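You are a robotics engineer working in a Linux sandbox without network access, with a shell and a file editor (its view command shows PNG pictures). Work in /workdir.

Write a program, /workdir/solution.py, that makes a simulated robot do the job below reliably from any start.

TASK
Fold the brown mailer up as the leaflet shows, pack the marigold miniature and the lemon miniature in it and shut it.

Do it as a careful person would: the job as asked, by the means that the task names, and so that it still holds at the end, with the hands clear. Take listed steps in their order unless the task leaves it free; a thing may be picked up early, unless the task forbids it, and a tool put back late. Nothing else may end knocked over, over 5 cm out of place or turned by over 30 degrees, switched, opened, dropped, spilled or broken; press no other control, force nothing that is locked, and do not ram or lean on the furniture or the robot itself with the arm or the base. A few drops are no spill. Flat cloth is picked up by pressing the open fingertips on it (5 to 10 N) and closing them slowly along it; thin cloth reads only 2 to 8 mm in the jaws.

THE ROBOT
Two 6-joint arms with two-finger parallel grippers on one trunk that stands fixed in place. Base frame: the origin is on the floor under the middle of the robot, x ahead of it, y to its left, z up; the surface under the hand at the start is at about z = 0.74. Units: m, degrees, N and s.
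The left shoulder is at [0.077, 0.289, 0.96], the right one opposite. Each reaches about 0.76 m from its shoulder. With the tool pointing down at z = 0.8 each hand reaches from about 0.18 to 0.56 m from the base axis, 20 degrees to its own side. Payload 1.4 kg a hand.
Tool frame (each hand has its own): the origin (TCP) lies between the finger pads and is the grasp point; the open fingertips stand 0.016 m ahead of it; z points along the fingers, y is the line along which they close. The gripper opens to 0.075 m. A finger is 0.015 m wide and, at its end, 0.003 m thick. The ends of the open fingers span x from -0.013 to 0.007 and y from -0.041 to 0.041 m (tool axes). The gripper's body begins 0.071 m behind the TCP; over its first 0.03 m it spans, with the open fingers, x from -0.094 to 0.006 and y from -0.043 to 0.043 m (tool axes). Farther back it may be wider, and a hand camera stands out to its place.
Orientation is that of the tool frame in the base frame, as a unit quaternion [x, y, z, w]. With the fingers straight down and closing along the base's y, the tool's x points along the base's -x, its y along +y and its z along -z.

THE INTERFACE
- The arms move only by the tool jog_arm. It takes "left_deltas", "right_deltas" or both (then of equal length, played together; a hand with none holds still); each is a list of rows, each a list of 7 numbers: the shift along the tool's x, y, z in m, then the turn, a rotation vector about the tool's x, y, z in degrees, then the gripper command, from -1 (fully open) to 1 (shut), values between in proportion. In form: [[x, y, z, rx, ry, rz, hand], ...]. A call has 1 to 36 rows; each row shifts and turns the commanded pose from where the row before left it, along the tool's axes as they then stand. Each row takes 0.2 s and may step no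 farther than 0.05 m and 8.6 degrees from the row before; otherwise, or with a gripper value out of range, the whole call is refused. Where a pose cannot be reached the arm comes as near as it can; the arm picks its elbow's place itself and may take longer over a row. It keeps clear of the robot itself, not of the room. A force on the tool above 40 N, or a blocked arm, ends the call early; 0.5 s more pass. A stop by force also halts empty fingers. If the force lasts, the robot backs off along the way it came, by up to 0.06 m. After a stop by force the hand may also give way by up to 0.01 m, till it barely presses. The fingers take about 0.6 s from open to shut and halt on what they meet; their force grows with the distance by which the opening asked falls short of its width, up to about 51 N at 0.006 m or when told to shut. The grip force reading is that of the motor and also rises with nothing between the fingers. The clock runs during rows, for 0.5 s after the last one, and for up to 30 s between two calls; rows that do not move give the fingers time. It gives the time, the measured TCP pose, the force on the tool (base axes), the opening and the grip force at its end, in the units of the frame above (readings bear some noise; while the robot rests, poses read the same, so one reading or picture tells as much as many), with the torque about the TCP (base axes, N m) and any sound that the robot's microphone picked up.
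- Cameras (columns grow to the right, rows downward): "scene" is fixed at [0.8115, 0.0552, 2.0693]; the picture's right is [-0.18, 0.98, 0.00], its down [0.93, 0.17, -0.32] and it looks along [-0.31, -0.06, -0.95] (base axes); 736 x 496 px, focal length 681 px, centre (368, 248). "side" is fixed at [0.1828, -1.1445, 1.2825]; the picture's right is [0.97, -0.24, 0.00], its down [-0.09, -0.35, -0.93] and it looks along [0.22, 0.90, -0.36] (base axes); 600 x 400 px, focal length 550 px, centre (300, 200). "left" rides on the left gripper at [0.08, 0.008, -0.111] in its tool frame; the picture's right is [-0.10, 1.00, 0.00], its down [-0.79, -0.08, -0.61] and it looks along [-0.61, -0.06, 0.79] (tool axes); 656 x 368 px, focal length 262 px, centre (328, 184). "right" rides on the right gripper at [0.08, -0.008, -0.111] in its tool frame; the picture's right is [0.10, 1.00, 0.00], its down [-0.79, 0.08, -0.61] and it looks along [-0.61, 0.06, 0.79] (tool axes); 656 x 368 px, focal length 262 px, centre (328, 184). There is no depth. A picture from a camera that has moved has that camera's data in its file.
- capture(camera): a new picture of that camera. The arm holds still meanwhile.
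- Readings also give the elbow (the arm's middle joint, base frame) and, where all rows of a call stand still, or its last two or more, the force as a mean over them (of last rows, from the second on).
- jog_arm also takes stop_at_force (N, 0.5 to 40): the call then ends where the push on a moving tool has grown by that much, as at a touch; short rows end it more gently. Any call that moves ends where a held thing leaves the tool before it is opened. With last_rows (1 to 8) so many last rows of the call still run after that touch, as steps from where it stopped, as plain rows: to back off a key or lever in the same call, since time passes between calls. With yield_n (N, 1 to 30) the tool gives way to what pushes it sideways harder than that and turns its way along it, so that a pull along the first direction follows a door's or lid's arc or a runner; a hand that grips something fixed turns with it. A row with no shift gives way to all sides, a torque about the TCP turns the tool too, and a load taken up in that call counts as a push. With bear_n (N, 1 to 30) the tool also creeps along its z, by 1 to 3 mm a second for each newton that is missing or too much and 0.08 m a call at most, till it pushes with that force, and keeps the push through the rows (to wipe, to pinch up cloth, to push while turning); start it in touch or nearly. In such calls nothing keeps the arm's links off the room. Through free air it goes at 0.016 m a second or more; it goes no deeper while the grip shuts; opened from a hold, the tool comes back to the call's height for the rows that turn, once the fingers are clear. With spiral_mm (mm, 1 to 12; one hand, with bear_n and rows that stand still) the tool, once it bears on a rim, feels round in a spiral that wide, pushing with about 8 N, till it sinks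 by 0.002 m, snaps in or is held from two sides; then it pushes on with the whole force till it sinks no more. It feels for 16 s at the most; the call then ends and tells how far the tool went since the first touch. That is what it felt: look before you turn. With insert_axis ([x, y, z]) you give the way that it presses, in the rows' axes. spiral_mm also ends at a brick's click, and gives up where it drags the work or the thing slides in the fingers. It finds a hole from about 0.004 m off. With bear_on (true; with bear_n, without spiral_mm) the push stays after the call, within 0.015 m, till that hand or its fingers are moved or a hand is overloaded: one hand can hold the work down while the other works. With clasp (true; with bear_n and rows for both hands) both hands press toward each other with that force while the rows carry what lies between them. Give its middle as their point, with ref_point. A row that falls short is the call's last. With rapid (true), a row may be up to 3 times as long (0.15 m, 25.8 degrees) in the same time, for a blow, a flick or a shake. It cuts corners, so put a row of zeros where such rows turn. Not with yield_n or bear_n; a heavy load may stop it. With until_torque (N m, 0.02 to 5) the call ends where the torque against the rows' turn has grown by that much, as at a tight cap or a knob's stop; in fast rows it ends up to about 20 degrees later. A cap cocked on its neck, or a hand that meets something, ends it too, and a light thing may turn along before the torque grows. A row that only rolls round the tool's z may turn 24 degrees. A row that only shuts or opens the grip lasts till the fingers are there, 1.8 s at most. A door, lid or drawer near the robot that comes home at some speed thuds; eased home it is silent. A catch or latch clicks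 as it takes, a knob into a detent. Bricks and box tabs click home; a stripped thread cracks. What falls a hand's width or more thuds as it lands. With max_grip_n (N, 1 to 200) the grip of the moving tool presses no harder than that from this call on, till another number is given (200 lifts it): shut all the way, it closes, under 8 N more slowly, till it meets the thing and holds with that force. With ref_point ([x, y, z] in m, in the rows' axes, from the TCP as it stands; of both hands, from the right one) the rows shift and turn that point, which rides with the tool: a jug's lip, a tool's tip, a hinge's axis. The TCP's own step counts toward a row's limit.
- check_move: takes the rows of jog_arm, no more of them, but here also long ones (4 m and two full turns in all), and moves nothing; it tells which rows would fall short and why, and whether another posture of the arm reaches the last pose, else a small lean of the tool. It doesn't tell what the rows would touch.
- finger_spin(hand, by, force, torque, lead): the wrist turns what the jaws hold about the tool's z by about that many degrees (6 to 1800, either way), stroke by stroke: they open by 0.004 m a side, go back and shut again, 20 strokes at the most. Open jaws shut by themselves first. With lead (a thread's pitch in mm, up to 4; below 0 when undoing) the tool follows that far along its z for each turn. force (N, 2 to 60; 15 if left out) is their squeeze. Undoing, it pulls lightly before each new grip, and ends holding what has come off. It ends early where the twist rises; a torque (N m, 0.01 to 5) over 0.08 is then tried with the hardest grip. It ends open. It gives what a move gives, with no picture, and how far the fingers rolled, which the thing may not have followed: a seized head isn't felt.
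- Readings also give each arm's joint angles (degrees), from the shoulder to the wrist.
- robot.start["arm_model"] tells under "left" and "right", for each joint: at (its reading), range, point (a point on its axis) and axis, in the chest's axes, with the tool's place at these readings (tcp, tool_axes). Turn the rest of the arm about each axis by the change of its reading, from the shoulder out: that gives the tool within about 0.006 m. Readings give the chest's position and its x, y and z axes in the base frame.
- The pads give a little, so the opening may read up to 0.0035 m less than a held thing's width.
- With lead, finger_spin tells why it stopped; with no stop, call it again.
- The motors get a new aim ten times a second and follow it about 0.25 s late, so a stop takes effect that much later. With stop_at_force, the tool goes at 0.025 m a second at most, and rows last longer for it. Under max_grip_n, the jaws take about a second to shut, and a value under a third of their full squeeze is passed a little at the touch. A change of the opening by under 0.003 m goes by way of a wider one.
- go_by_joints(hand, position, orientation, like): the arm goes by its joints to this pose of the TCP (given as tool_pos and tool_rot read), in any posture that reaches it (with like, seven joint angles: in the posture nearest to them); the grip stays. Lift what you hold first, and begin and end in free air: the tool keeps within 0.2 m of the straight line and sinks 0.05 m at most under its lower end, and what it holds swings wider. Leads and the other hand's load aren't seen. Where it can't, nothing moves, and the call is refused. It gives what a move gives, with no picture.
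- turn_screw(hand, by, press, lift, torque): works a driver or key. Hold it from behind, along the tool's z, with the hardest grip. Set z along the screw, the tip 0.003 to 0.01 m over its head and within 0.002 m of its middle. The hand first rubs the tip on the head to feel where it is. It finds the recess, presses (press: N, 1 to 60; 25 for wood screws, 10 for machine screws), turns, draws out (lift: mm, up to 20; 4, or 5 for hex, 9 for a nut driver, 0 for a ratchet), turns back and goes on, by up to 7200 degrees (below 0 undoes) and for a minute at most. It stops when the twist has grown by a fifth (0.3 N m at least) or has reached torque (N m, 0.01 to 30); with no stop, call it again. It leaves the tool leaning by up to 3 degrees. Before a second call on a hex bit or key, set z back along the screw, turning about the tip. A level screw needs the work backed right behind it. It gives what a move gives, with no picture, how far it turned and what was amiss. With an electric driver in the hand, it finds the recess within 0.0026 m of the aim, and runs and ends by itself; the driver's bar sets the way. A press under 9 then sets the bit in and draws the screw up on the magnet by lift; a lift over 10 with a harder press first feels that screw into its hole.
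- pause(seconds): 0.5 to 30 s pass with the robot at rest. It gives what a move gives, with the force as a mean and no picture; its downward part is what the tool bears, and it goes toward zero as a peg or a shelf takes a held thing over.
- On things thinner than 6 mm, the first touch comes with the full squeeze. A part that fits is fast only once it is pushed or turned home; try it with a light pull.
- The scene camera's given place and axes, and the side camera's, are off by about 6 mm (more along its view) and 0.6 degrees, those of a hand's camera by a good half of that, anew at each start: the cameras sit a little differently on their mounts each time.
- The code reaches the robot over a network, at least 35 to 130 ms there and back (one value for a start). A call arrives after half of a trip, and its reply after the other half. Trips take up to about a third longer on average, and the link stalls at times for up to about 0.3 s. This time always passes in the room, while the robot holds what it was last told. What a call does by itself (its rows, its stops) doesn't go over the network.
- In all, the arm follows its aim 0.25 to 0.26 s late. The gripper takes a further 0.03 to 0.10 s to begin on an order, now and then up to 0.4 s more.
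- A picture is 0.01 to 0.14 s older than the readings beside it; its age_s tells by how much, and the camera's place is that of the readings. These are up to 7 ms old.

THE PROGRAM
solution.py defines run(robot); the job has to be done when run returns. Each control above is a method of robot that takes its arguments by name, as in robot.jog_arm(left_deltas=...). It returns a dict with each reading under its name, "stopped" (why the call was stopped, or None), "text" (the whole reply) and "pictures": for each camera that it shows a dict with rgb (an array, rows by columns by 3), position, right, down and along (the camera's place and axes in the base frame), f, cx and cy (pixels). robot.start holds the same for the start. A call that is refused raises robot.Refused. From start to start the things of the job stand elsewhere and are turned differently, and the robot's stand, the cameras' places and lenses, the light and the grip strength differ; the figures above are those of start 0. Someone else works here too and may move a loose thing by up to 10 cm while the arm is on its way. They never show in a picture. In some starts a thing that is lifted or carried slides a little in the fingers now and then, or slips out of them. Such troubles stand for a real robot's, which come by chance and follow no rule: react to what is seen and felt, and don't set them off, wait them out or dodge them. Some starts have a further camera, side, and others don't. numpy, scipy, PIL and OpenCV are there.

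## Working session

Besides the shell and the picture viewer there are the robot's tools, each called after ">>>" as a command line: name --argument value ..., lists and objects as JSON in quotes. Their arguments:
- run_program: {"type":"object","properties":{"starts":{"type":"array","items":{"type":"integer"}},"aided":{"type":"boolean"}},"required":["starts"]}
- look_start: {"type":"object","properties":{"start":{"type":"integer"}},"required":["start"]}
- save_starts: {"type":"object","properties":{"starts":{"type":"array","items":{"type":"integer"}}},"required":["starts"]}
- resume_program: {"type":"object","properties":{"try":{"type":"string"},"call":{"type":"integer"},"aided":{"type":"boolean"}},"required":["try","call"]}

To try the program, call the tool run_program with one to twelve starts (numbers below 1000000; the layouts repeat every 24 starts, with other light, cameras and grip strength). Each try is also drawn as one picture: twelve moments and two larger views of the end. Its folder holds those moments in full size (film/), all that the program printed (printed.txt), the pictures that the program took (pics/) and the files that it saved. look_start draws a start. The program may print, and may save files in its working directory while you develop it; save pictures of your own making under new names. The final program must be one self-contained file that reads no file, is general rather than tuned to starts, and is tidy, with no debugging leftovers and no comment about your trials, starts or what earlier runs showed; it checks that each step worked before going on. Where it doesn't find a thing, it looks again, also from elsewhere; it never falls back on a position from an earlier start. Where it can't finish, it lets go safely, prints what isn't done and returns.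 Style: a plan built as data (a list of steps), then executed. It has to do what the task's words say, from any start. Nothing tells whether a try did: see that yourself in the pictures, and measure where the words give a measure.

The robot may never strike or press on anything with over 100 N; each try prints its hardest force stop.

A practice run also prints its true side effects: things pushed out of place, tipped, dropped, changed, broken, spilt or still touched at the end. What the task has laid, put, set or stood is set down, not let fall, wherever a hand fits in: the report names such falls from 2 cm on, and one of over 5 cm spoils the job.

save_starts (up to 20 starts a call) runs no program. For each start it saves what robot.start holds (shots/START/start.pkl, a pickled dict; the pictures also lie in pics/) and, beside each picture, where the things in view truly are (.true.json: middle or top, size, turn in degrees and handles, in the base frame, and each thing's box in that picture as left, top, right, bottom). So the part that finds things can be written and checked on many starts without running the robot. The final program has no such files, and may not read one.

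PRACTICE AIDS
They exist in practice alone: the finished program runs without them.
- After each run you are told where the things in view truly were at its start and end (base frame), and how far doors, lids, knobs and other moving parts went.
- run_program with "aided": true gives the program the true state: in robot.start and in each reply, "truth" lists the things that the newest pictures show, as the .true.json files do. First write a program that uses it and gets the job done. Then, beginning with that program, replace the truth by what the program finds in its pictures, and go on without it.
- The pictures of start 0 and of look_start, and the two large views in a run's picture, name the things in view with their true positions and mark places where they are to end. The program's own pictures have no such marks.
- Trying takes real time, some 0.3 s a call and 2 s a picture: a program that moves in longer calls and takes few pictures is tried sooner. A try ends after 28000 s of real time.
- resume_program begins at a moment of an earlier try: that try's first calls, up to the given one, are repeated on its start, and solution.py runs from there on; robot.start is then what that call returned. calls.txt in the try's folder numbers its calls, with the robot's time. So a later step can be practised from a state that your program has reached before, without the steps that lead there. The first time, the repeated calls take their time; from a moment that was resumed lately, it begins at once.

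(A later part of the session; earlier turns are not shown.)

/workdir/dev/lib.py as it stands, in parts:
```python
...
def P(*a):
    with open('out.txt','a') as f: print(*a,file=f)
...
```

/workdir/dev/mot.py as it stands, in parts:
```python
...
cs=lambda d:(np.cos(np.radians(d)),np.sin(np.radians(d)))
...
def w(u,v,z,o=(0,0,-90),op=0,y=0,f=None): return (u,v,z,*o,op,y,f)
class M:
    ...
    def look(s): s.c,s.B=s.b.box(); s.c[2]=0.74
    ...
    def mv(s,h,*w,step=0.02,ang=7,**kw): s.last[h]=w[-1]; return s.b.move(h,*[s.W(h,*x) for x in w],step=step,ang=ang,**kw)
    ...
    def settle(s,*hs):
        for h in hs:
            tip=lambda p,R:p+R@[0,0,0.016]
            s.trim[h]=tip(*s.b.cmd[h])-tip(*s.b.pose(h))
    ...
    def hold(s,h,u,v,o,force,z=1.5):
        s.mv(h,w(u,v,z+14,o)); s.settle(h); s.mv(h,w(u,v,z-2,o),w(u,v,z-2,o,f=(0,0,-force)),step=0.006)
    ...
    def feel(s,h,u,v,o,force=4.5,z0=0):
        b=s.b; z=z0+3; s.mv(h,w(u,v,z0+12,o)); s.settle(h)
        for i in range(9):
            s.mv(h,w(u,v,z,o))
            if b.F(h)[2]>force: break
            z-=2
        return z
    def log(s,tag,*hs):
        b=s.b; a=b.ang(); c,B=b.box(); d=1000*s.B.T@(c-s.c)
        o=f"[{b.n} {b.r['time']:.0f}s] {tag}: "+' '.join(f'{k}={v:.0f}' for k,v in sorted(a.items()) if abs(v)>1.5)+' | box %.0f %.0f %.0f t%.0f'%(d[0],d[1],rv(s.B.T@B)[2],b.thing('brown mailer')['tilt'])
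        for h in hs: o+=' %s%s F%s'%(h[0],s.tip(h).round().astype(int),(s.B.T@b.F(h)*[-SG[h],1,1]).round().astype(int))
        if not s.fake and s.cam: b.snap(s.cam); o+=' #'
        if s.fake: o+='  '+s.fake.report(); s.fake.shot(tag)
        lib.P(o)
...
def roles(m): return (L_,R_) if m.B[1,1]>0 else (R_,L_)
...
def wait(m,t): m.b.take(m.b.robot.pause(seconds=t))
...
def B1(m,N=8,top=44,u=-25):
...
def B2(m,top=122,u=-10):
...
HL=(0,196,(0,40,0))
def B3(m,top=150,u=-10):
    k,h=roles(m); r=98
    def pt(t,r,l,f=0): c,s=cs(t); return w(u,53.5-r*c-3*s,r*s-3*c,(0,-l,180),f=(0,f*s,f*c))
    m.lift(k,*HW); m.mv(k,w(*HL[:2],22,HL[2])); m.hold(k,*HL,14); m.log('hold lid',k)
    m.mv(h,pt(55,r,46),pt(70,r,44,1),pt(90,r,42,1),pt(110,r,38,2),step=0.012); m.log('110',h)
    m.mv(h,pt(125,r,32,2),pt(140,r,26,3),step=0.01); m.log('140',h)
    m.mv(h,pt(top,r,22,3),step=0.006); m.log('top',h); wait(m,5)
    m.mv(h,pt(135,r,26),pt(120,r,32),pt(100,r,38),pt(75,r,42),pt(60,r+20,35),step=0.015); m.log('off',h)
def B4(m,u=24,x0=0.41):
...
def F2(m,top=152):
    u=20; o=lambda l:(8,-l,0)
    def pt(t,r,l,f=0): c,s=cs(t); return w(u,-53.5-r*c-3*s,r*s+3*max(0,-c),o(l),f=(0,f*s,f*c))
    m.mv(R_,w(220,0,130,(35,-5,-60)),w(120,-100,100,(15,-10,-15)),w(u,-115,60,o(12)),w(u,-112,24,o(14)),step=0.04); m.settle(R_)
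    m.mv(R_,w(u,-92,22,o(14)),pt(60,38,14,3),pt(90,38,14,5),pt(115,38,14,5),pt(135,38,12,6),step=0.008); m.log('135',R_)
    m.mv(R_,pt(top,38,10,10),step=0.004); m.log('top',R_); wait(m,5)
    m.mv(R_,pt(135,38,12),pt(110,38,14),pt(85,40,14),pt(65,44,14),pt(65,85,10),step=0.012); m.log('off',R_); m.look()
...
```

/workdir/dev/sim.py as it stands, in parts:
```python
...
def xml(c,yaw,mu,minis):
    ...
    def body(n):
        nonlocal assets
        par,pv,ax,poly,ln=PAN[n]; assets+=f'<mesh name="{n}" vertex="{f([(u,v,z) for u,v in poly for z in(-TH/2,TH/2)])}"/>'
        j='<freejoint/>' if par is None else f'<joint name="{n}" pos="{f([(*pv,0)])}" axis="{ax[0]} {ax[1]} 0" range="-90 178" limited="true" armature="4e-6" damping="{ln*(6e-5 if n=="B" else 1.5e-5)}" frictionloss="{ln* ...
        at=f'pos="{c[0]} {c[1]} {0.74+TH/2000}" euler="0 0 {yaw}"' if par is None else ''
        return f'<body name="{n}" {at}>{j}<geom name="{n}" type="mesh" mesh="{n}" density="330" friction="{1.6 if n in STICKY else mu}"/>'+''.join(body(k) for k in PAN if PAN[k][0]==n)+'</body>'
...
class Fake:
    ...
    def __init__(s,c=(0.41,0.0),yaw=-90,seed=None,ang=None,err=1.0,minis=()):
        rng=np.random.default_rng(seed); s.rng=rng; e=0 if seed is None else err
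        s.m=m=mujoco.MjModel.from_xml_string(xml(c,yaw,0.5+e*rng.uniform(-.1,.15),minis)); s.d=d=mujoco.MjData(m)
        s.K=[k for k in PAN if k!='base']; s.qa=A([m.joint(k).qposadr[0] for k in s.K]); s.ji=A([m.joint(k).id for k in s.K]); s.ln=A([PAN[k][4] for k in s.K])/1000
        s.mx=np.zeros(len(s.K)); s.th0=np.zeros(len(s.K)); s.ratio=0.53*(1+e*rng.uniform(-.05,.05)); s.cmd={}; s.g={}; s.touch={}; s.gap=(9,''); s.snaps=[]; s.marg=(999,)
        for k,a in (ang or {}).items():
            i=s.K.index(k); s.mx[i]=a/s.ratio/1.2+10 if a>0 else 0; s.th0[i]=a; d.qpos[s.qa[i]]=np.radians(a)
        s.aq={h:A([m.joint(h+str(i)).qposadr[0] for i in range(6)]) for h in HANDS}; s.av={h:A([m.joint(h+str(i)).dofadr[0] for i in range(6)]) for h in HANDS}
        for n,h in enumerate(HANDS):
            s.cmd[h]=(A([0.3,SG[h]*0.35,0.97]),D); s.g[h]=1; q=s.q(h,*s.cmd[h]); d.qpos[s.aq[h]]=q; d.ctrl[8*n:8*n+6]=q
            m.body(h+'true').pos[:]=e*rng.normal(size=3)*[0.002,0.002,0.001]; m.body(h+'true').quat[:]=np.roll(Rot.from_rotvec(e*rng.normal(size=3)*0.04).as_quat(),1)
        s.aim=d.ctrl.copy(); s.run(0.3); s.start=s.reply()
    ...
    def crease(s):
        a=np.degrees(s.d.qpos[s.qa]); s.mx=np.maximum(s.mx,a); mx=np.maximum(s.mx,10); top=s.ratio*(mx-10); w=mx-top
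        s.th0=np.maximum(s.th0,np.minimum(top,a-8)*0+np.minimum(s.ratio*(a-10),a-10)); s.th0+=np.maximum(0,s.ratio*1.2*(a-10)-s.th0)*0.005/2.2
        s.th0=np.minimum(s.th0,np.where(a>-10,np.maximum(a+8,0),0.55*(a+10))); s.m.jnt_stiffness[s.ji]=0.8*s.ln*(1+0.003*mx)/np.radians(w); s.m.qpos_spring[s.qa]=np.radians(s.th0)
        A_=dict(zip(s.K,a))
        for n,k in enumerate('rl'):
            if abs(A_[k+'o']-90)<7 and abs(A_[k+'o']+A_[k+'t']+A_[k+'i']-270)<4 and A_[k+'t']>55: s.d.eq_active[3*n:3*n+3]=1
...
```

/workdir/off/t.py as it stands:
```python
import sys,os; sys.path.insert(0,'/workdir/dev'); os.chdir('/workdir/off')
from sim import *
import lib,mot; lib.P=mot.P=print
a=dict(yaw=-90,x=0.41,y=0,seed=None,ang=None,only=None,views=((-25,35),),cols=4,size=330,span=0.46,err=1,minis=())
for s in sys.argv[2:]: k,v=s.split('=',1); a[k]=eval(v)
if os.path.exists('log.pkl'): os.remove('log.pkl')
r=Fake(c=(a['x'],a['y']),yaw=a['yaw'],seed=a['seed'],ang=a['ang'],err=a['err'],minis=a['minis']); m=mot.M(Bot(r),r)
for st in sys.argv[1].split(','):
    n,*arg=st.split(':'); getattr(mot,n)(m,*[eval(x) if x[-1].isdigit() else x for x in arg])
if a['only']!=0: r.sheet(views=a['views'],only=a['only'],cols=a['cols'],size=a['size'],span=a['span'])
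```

```bash
cd /workdir
python - <<'E'
s=open('dev/sim.py').read()
a=s.index("        a=np.degrees(s.d.qpos[s.qa]); s.mx=np.maximum"); b=s.index("        A_=dict(zip")
s=s[:a]+'''        a=np.degrees(s.d.qpos[s.qa]); s.mx=np.maximum(s.mx,abs(a)); mx=np.maximum(s.mx,10); w=mx-s.ratio*(mx-10); k=0.62*s.ln*(1+0.003*mx)/w; band=0.17*s.ln/k
        for sg in(1,-1):
            x=sg*a; p=sg*s.th0; full=lambda r:np.minimum(np.maximum(r*(x-10)-band,0),x-w) if r==s.ratio else np.where(x>10,r*(x-10)-band,-999)
            p=np.maximum(p,np.minimum(x-w-band*(x>10)*0,np.maximum(s.ratio*(x-10)-band,0))); p+=np.maximum(0,full(s.ratio*1.2)-p)*0.005/2.2; s.th0=sg*p
        s.m.jnt_stiffness[s.ji]=np.degrees(k); s.m.qpos_spring[s.qa]=np.radians(s.th0)
'''+s[b:]
s=s.replace('''damping="{ln*(6e-5 if n=="B" else 1.5e-5)}" frictionloss="{ln*5e-5}"''','''damping="{ln*(4e-5 if n=="B" else 1.5e-5)}" frictionloss="{ln*17e-5}" solimpfriction="0.995 0.999 0.001" solreffriction="0.003 1"''')
s=s.replace("s.th0[i]=a; d.qpos","s.th0[i]=a-min(9,a/6); d.qpos")
open('dev/sim.py','w').write(s)
s=open('dev/mot.py').read()
s=s.replace("def B3(m,top=150,u=-10):\n    k,h=roles(m); r=98","def B3(m,top=152,u=-10):\n    k,h=roles(m); r=68").replace("m.mv(h,pt(55,r,46),pt(70,r,44,1),pt(90,r,42,1),pt(110,r,38,2),step=0.012)","m.mv(h,pt(50,r+10,50),pt(70,r,48,1),pt(90,r,44,2),pt(110,r,38,3),step=0.01)").replace("m.mv(h,pt(125,r,32,2),pt(140,r,26,3),step=0.01)","m.mv(h,pt(125,r,32,3),pt(140,r,26,4),step=0.008)").replace("m.mv(h,pt(top,r,22,3),step=0.006)","m.mv(h,pt(top,r,22,6),step=0.004)").replace("pt(100,r,38),pt(75,r,42),pt(60,r+20,35)","pt(100,r,42),pt(75,r,48),pt(60,r+40,42)")
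s+='''
HI=(42,-12,(33,-8,-25))
def holdin(m,h):
    m.mv(h,w(110,-25,110,HI[2]),w(*HI[:2],75,HI[2]),w(*HI[:2],25,HI[2]),step=0.03); m.hold(h,*HI,15); m.log('hold inside',h); m.look()
def nudge(m,h):
    O=(42,0,-70)
    m.mv(h,w(200,20,110,O),w(190,125,115,O),w(108,125,115,O),w(108,42,118,O),step=0.02); m.log('nudge',h); m.mv(h,w(108,75,118,O),w(200,75,115,O)); m.log('nudged',h)
def W1(m,h,N=8,v=0):
    "lift the side flap by its edge"
    R=111.7; O=(-10,0,-90)
    m.mv(h,w(230,v,80,(10,0,-90)),w(217,v,30,O),step=0.03); z0=m.feel(h,217,v,O); P('z0',z0)
    def pt(t,n,l=-10): c,s=cs(t); return w(90.8+R*c+3,v,R*s+z0,(l,0,-90),f=(-n*c-1.5*s,0,-n*s+1.5*c*(t>0)))
    m.mv(h,w(206,v,z0,O),pt(0,N),step=0.005); m.log('edge',h)
    m.mv(h,pt(1.5,N),pt(3,N),pt(5,N),pt(9,N),pt(20,N*0.8),pt(35,N*0.6,-5),pt(50,N*0.5,0),step=0.006); m.log('top',h); wait(m,2)
    m.mv(h,pt(44,2,0),w(215,v,85,(10,0,-90)),w(230,v,50,(25,0,-90)),step=0.012); m.log('off',h)
def W2(m,h,v=-8):
    "raise the outer wall and roll the inner wall over the ears"
    def pt(t,r,l,lv,f=0): c,s=cs(t); return w(90.8+r*c+3*s,v,r*s-3*c,(l,lv,-90),f=(-f*s,0,f*c))
    m.mv(h,w(220,v,18,(40,0,-90))); m.settle(h)
    m.mv(h,w(182,v,15,(40,0,-90)),pt(25,88,40,0,1),pt(45,86,40,-5,1),pt(70,86,38,-14,1),pt(90,88,34,-20,2),step=0.01); m.log('upright',h)
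    def rl(a,r,l,op,f=2):
        "inner wall a degrees past upright; the inner jaw pushes"
        c,s=cs(a); return w(89.5-r*s+2*c,v,56+r*c+2*s,(l,-25,-90),op,y=-op/2*JS,f=(-f*c,0,-f*s))
    m.mv(h,rl(25,36,28,0),rl(55,38,20,20),rl(85,38,10,48),step=0.008); m.log('level',h)
    m.mv(h,rl(105,38,4,44),rl(125,38,0,38),step=0.005); m.log('125',h)
    m.mv(h,w(78,v,27,(0,-25,-90),30),w(82,v,20,(0,-25,-90),22),step=0.004); m.log('150',h)
    m.mv(h,w(86,v,16,(0,-25,-90),13),step=0.003); m.log('165',h)
    m.mv(h,*[w(88,v,16,(0,-25,-90),6)]*3); m.log('6',h)
    m.mv(h,*[w(88,v,16,(0,-25,-90),0)]*4,max_grip_n=20); m.log('shut',h); wait(m,2)
    m.mv(h,*[w(88,v,16,(0,-25,-90),30)]*3,max_grip_n=200); m.log('open',h)
    m.mv(h,w(88,v-30,85,(0,-25,-90),30),w(170,v-30,110,(20,-15,-90),0)); m.log('off',h)
JS=1
'''
open('dev/mot.py','w').write(s)
E
python off/t.py B1,B2,B3,B4 yaw=0 x=0.39 y=-0.01 only=0 2>&1 | cut -c1-200 | grep -e top -e off -e rele -e UNR -e 110 -e 140
python off/t.py holdin:left,nudge:right,W1:right,W2:right yaw=-90 x=0.41 y=0 "ang={'F':88,'B':88,'L':4,'rfe':87,'rbe':87,'lfe':87,'lbe':87}" "views=((0,15),)" cols=5 size=280 span=0.42 2>&1 | cut -c1-260 | sed -e 's/lbe=8. lfe=8. //'
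```

```text
[8 11s] edge:  | box 0 0 0 t0 r[ -25 -110    1] F[-1 -8  6]  l.f:B=21 r.f:table=9 r.f:F=5 | gap120 lim(40, 'r')
[9 15s] top: B=39 F=9 | box 0 12 0 t39 r[-24 -67 108] F[-1 -7  3]  r.f:table=4 r.f:F=9 l.f:B=20 | gap120 lim(31, 'r')
[11 21s] off: B=9 | box 0 1 0 t9 r[ -25 -139   69] F[1 1 2]  r.f:F=8 l.f:B=20 | gap120 lim(32, 'r')
[15 30s] top: B=106 F=59 | box 1 72 -2 t106 r[ -9 127 116] F[-6 -4  1] l[-1 91  3] F[ 1  4 21]  r.f:F=3 l.f:B=21 | gap23 l.slab/r.fing1 lim(50, 'r')
[17 37s] off: B=32 F=78 | box -1 12 -1 t33 r[-11 -21  97] F[ 1 -2  7]  r.f:F=4 l.f:B=21 | gap25 lim(46, 'r')
[22 47s] 110: B=94 F=119 | box 1 62 -1 t94 r[-7 98 90] F[-3  1 10]  r.f:F=21 l.f:L=19 | gap120 lim(43, 'r')
[23 49s] 140: B=120 F=104 | box 1 84 -1 t120 r[ -6 139  71] F[-3  5 10]  r.f:F=23 l.f:L=19 | gap82 lim(54, 'r')
[24 50s] top: B=130 F=97 | box 2 92 -1 t130 r[ -5 154  58] F[-2  8 10]  r.f:F=19 l.f:L=19 | gap61 lim(47, 'r')
[26 58s] off: B=38 F=100 | box 0 15 -1 t39 r[-8  3 95] F[-1  1  0]  r.f:F=28 l.f:L=18 | gap66 lim(47, 'r')
[35 81s] released: B=73 F=77 lfe=11 | box -90 78 95 t73 l[ 22 -64  73] F[ 0  0 -2]  l.f:table=41 l.cam:lfe=3 | gap106 lim(33, 'l')
[3 7s] hold inside: B=86 F=82 L=3 rbe=84 rfe=84 | box 0 0 0 t0 l[ 43 -15   5] F[ 6 -3 32]  l.f:base=36 | gap120 lim(15, 'l', -9, 3, 103, 73, 90, -9)
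   UNREACHABLE right (np.float64(-1.393962133646613), 16) [ 0.5351 -0.2009  0.8669] [ -0.  68.  32.  80.  48. -20.]
[4 13s] nudge: B=89 F=81 L=2 T=-5 rbe=82 rfe=82 rw=18 | box 1 0 0 t0 r[108  54 120] F[2 9 3]  l.f:base=35 l.j5:T=3 r.f:rw=4 l.slab:L=2 | gap120 lim(-1, 'r', 0, 68, 32, 79, 48, -20)
[5 15s] nudged: B=87 F=80 L=3 rbe=82 rfe=82 rw=2 | box 1 1 0 t0 r[200  79 114] F[-2 -5 -1]  l.f:base=32 l.slab:L=1 l.j5:T=2 r.f:rw=4 | gap120 lim(23, 'r')
z0 -1
[11 22s] edge: B=86 F=80 L=3 rbe=81 rfe=81 | box 1 1 0 t0 r[206   0   1] F[ 8 -1  6]  l.f:base=31 l.j5:T=1 r.f:table=12 r.f:ri=6 | gap120 lim(26, 'r')
[12 26s] top: B=86 F=79 L=3 rbe=80 rfe=80 rt=4 | box 1 1 0 t0 r[154  12  81] F[ 0  0 -1]  r.f:table=4 l.f:base=28 r.f:ri=8 | gap120 lim(34, 'r')
[14 31s] off: B=87 F=79 L=3 rbe=80 rfe=80 rt=4 | box 1 1 0 t0 r[230   0  49] F[-1  0  2]  l.f:base=27 | gap120 lim(34, 'r')
[16 36s] upright: B=86 F=79 L=3 lbe=79 lfe=79 rbe=79 rfe=79 rt=4 | box 1 2 0 t0 r[91 -8 88] F[1 3 0]  l.f:base=26 | gap103 lim(45, 'r')
[17 39s] level: B=86 F=79 L=3 lbe=79 lfe=79 rbe=79 rfe=79 rt=4 | box 1 2 0 t0 r[27 -5 64] F[ 3 -3  0]  l.f:base=25 | gap3 l.slab/r.fing1 lim(50, 'r')
[18 41s] 125: B=86 F=79 L=3 lbe=79 lfe=79 rbe=79 rfe=79 rt=4 | box 1 2 0 t0 r[40 -5 33] F[ 2 -2  0]  l.f:base=24 | gap-5 l.slab/r.slab lim(66, 'r')
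[19 44s] 150: B=86 F=79 L=3 lbe=79 lfe=79 rbe=79 rfe=64 rt=4 | box 1 2 0 t0 r[84 -7 19] F[-1  0  2]  l.f:base=24 r.f:rfe=1 | gap-2 l.slab/r.slab lim(62, 'r')
[20 45s] 165: B=86 F=79 L=3 lbe=79 lfe=79 rbe=79 rfe=62 rt=4 | box 1 2 0 t0 r[88 -7 15] F[-1  0  2]  l.f:base=23 r.f:rfe=1 | gap40 lim(61, 'r')
[21 46s] 6: B=86 F=79 L=3 lbe=79 lfe=79 rbe=79 rfe=63 rt=4 | box 1 2 0 t0 r[90 -6 14] F[-1  1  0]  l.f:base=23 r.f:rfe=1 | gap44 lim(61, 'r')
[22 47s] shut: B=86 F=79 L=3 lbe=79 lfe=79 rbe=79 rfe=65 rt=4 | box 1 2 0 t0 r[89 -6 14] F[0 0 0]  l.f:base=23 | gap45 lim(61, 'r')
[24 50s] open: B=85 F=79 L=3 lbe=78 lfe=78 rbe=78 rfe=54 rt=4 | box 1 2 0 t0 r[88 -4 15] F[0 0 0]  l.f:base=23 r.f:rfe=1 | gap44 lim(61, 'r')
[25 53s] off: B=86 F=79 L=3 lbe=78 lfe=78 rbe=78 rfe=66 rt=4 | box 1 2 0 t0 r[169 -30 109] F[-2 -1 -2]  l.f:base=22 r.f:rfe=1 | gap40 lim(53, 'r')
```

View /workdir/v/a.jpg

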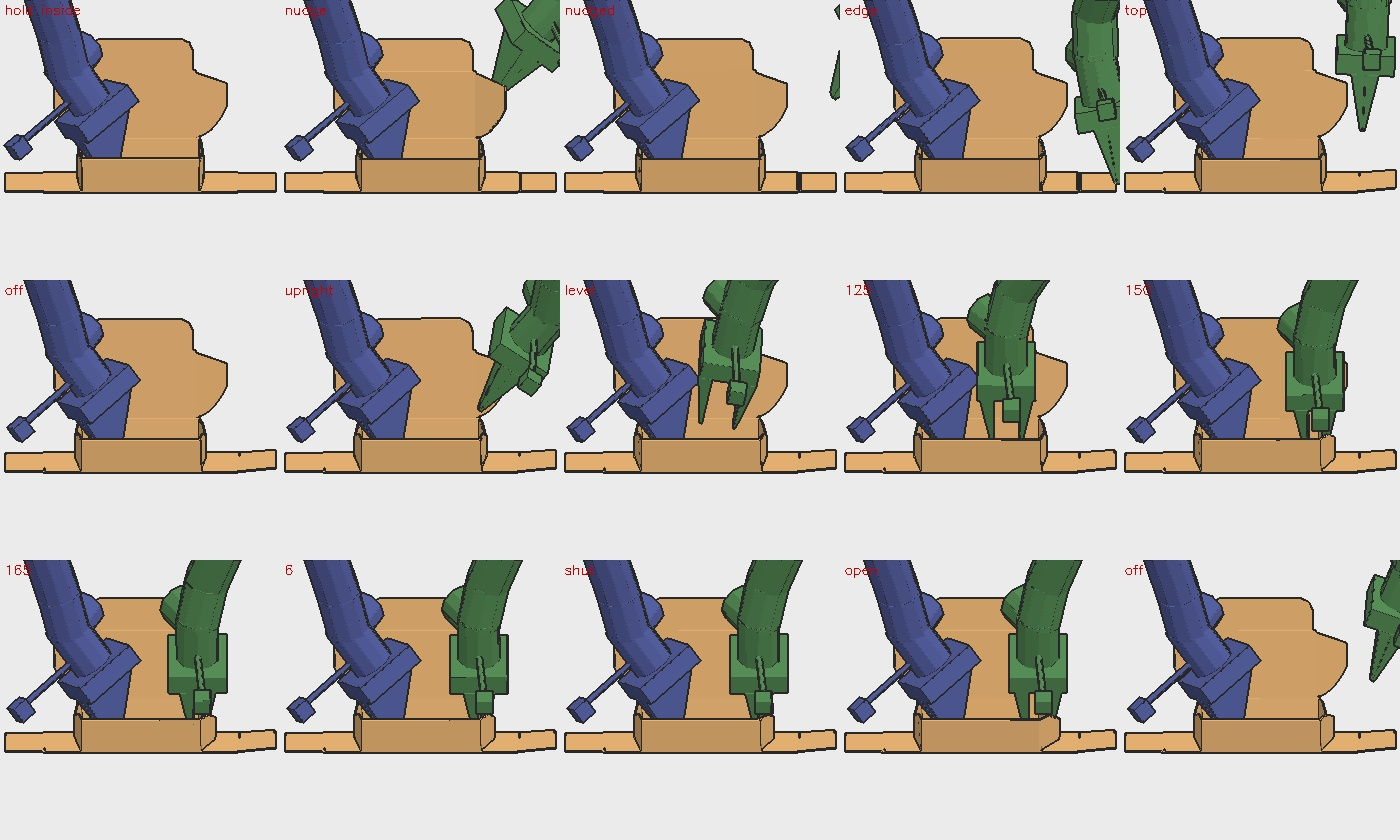

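```bash
cd /workdir; ls; wc -l dev/*.py off/*.py; cat dev/lib.py
```

```text
avg.py
dev
fitarm.py
fitkp.py
geo.py
last.sh
mont.py
o.sh
off
pics
runs
shots
solution.py
start0
survey.py
top.py
v
  166 dev/lib.py
  329 dev/mot.py
  108 dev/mot_old.py
  146 dev/sim.py
   23 off/blk.py
   16 off/clr.py
   12 off/fg3.py
   24 off/fitgap.py
   27 off/fitgap2.py
    9 off/k1.py
    8 off/k2.py
   11 off/k3.py
   26 off/kin.py
   22 off/kp.py
   10 off/t.py
   14 off/t0.py
  951 total
import numpy as np, time, pickle, json, os
from scipy.spatial.transform import Rotation as Rot
np.set_printoptions(precision=4,suppress=True,linewidth=200)
A=np.array
def P(*a):
    with open('out.txt','a') as f: print(*a,file=f)
def loadlog(d):
    o=[]
    with open(d+'/log.pkl','rb') as f:
        while True:
            try: o.append(pickle.load(f))
            except EOFError: return o
HANDS=('left','right')
SG={'left':1,'right':-1}
LIM=A([[-148,173],[-88,118],[2,175],[-88,88],[2,178],[-118,118]],float)
def unit(v): v=A(v,float); return v/np.linalg.norm(v)
def rot(axis,deg): return Rot.from_rotvec(unit(axis)*np.radians(deg)).as_matrix()
def Rz(d): return rot([0,0,1],d)
def Ry(d): return rot([0,1,0],d)
def Rx(d): return rot([1,0,0],d)
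def frame(z,x):
    z=unit(z); x=A(x,float); x=unit(x-z*(x@z)); return np.c_[x,np.cross(z,x),z]
def rv(R): return np.degrees(Rot.from_matrix(R).as_rotvec())
def fk(h,q,chain=False):
    s=SG[h]; R=Rz(-s*q[0]); p=A([0.06,s*0.3,0.96])+R@[0.02,0,0]; C=[p]
    R=R@Ry(q[1]); p=p+R@[0,0,0.264]; C.append(p)
    R=R@Ry(q[2]); p=p+R@[-0.06,0,0.245]; C.append(p)
    R=R@Ry(q[3]); p=p+R@[0,0,0.0733]; C.append(p)
    R=R@Rx(-(q[4]-90)*s)@Rz(-s*q[5]); p=p+R@[0.044,0,0.167]
    return (p,R,C) if chain else (p,R)
def ik(h,p,R):
    "joint angles, and the least margin to a limit in degrees (below 0: out of reach)"
    s=SG[h]; w=A(p)-R@[0.044,0,0.167]-[0.06,s*0.3,0.96]
    az=np.degrees(np.arctan2(w[1],w[0])); Ra=Rz(-az)@R; z=Ra[:,2]
    t5=np.degrees(np.arcsin(-z[1])); ph=np.degrees(np.arctan2(z[0],z[2]))%360
    M=(Ry(ph)@Rx(t5)).T@Ra; t6=np.degrees(np.arctan2(M[1,0],M[0,0]))
    r=np.hypot(w[0],w[1])-0.02-0.0733*np.sin(np.radians(ph)); hh=w[2]-0.0733*np.cos(np.radians(ph))
    a,b=0.264,np.hypot(0.06,0.245); d=np.hypot(r,hh)
    c=(d*d-a*a-b*b)/(2*a*b); e=np.arccos(np.clip(c,-1,1))
    q2=np.degrees(np.arctan2(r,hh)-np.arctan2(b*np.sin(e),a+b*np.cos(e))); q3=np.degrees(e+np.arctan2(0.06,0.245))
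    q=A([-s*az,q2,q3,ph-q2-q3,90-s*t5,-s*t6])
    m=min((q-LIM[:,0]).min(),(LIM[:,1]-q).min(),(a+b-d)*1000-8)
    return q,m
KP=A([300,450,250,13,15,15.])
def pushing(h,tip,p,R,f):
    "the command under which the fingertip, held at its place, exerts the force f"
    q,mg=ik(h,p,R); d=R.T@(tip-p); at=lambda q:(lambda p,R:p+R@d)(*fk(h,q))
    J=A([(at(q+0.01*e)-at(q))/np.radians(0.01) for e in np.eye(6)])
    return fk(h,q+np.degrees(J@f/KP)) if mg>0 else (p,R)
def interp(p0,R0,p1,R1,t):
    return p0+(p1-p0)*t, R0@Rot.from_rotvec(Rot.from_matrix(R0.T@R1).as_rotvec()*t).as_matrix()
PARTS={'front wall':'F','back wall':'B','lid':'L','tuck flap':'T','left front ear':'lfe','right front ear':'rfe','left back ear':'lbe','right back ear':'rbe','left outer wall':'lo','left wall top':'lt','left inner wall':'li','right outer wall':'ro','right wall top':'rt','right inner wall':'ri','left lid wing':'lw','right lid wing':'rw'}
HINGE={'F':(None,(0,-53.5),(-1,0)),'B':(None,(0,53.5),(1,0)),'L':('B',(0,107.6),(1,0)),'T':('L',(0,212.1),(1,0))}; MID={'F':(0,-80),'B':(0,80.5),'L':(0,160),'T':(0,236)}
for s_,k_ in((1,'r'),(-1,'l')):
    for n_,p_,u_,m_ in(('fe','F',88.3,(111.5,-79)),('be','B',88.3,(111.5,79)),('w','L',82.4,(102.5,161)),('o',None,90.8,(118,0)),('t',k_+'o',144.9,(147,0)),('i',k_+'t',149.5,(176,0))):
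        HINGE[k_+n_]=(p_,(s_*u_,0),(0,-s_)); MID[k_+n_]=(s_*m_[0],m_[1])
def chain(k): return [] if k is None else [k]+chain(HINGE[k][0])
def place(k,a,p):
    p=A([*p,0.])
    for n in chain(k): _,o,ax=HINGE[n]; o=A([*o,0]); p=o+rot([*ax,0],a.get(n,0))@(p-o)
    return p
class Halt(Exception): pass
class Bot:
    def __init__(s,robot,state=None):
        s.robot=robot; s.r=dict(robot.start); s.n=0
        if 'left_tool_pos' not in s.r: s.r.update(robot.pause(seconds=0.5))
        s.cmd={h:s.pose(h) for h in HANDS}; s.g={h:(1-2*s.r[h+'_opening']/0.075) if s.r[h+'_opening']>0.002 else 1 for h in HANDS}
        s.g={h:float(np.clip(g,-1,1)) for h,g in s.g.items()}
        if state:
            run,n=state; e=[e for e in loadlog('/workdir/runs/'+run) if e['n']==n][0]; s.cmd=e['cmd']; s.n=n
            if 'g' in e: s.g=e['g']
    def pose(s,h): return A(s.r[h+'_tool_pos']),Rot.from_quat(s.r[h+'_tool_rot']).as_matrix()
    def rebase(s,*hs):
        for h in hs: s.cmd[h]=s.pose(h)
    def F(s,h): return A(s.r[h+'_ft_force'])
    def take(s,r):
        s.r.update(r); s.n+=1
        if r.get('stopped'): P('   STOP:',r['stopped'])
        e={k:v for k,v in r.items() if k not in('pictures','text')}; e['cmd']=dict(s.cmd); e['n']=s.n; e['g']=dict(s.g)
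        with open('log.pkl','ab') as f: pickle.dump(e,f)
        extra=[l for l in r['text'].split('\n') if l and not l.startswith(('stopped in','time','left_','right_','chest','truth','taken','stops so far')) and 'joints allow' not in l]
        if extra: P('   >>',extra)
        return r
    def path(s,h,wps,step,ang):
        p,R=s.cmd[h]; g=s.g[h]; out=[]
        for w in wps:
            p1=A(w[0],float) if w[0] is not None else p; R1=w[1] if len(w)>1 and w[1] is not None else R
            if len(w)>2 and w[2] is not None: g=w[2]
            n=int(max(1,np.ceil(np.linalg.norm(p1-p)/step-1e-6),np.ceil(np.linalg.norm(rv(R.T@R1))/ang-1e-6)))
            for i in range(1,n+1): out.append((*interp(p,R,p1,R1,i/n),g))
            p,R=p1,R1
        return out
    def play(s,paths,**kw):
        n=max(len(v) for v in paths.values())
        paths={h:v+[v[-1]]*(n-len(v)) for h,v in paths.items()}
        for h,v in paths.items():
            m=min((ik(h,p,R)[1],i) for i,(p,R,g) in enumerate(v))
            if m[0]<0: P('   UNREACHABLE',h,m,v[m[1]][0],ik(h,*v[m[1]][:2])[0].round(0)); s.halt()
        for k in range(0,n,36):
            args={}
            for h,v in paths.items():
                p,R=s.cmd[h]; rows=[]
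                for p1,R1,g in v[k:k+36]:
                    rows.append([float(x) for x in (*R.T@(p1-p),*rv(R.T@R1),g)]); p,R=p1,R1
                args[h+'_deltas']=rows; s.cmd[h]=(p,R); s.g[h]=g
            r=s.take(s.robot.jog_arm(**args,**kw))
            if 'out of reach' in r['text']: raise Halt
            if r['stopped']:
                for h in paths: s.cmd[h]=s.pose(h)
                if 'stop_at_force' not in kw: raise Halt
                break
        return r
    def halt(s):
        if not hasattr(s.robot,'hands_gap'): raise Halt
    def move(s,h,*wps,step=0.03,ang=7,**kw): return s.play({h:s.path(h,wps,step,ang)},**kw)
    def go(s,h,p=None,R=None,g=None,**kw): return s.move(h,(p,R,g),**kw)
    def both(s,l,r,step=0.03,ang=7,**kw): return s.play({'left':s.path('left',l,step,ang),'right':s.path('right',r,step,ang)},**kw)
    def by(s,h,d,**kw): return s.go(h,s.cmd[h][0]+A(d),**kw)
    def snap(s,*cams):
        for c in cams: r=s.take(s.robot.capture(camera=c))
        return r['pictures'][c]
    def thing(s,name):
        for t in s.r.get('truth',[]):
            if t['name']==name: return t
    def box(s):
        t=s.thing('brown mailer'); return A(t['centre']),Rz(t['yaw'])
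    def ang(s):
        T={PARTS[t['name'][13:]]:t for t in s.r.get('truth',[]) if 'now' in t}; a={k:t['now'] for k,t in T.items()}; bx=s.thing('brown mailer')
        if not hasattr(s,'known'): s.known={}
        s.known.update(a)
        if bx and bx['tilt']<3 and 'R' not in bx:
            miss=sorted({p for k in T for p in chain(k) if p not in a}); c,B=s.box()
            if miss:
                from scipy.optimize import least_squares
                x0=A([s.known.get(k,0) for k in miss],float)
                def res(x): g={**a,**dict(zip(miss,x))}; return np.r_[np.concatenate([place(k,g,MID[k])-1000*B.T@(A(t['centre'])-c) for k,t in T.items()]),0.01*(x-x0)]
                s.known.update(zip(miss,least_squares(res,x0).x))
        return dict(s.known)
    def say(s,tag='',*hs):
        t=s.thing('brown mailer'); o=f"[{s.n} {s.r['time']:.0f}s] {tag} "
        if t: o+=f"box {t['centre']} {t['yaw']} t{t['tilt']} "
        o+=' '.join(f'{k}={v:.0f}' for k,v in sorted(s.ang().items()) if abs(v)>0.6)
        for h in hs:
            p,R=s.pose(h); o+=f" | {h[0]} {(p*1000).round(1)} e{((p-s.cmd[h][0])*1000).round(1)} F{s.F(h)}"
        P(o)
D=frame([0,0,-1],[-1,0,0])
def touch(b,h,p,R,g=None,force=6,start=0.012,depth=0.012,step=0.002):
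    "lower the TCP toward p until the upward force passes force"
    p=A(p,float); b.move(h,(p+[0,0,start+0.015],R,g),(p+[0,0,start],))
    z=start-0.005
    while z>-depth:
        b.go(h,p+[0,0,z]); f=b.F(h)[2]
        if f>force: break
        z-=step if f<4 else max(0.001,(force+0.5-f)/1800)
    return z

def resync(b,h,p,R):
    b.take(b.robot.go_by_joints(hand=h,position=[float(x) for x in p],orientation=[float(x) for x in Rot.from_matrix(R).as_quat()])); b.cmd[h]=(A(p,float),R)
def variant(): return int(os.getcwd().split('start')[-1])//24

def guard(f):
    def run(robot):
        try: f(robot)
        except Halt: P('HALT')
        except robot.Refused as e: P('REFUSED',str(e)[:300])
    return run
```

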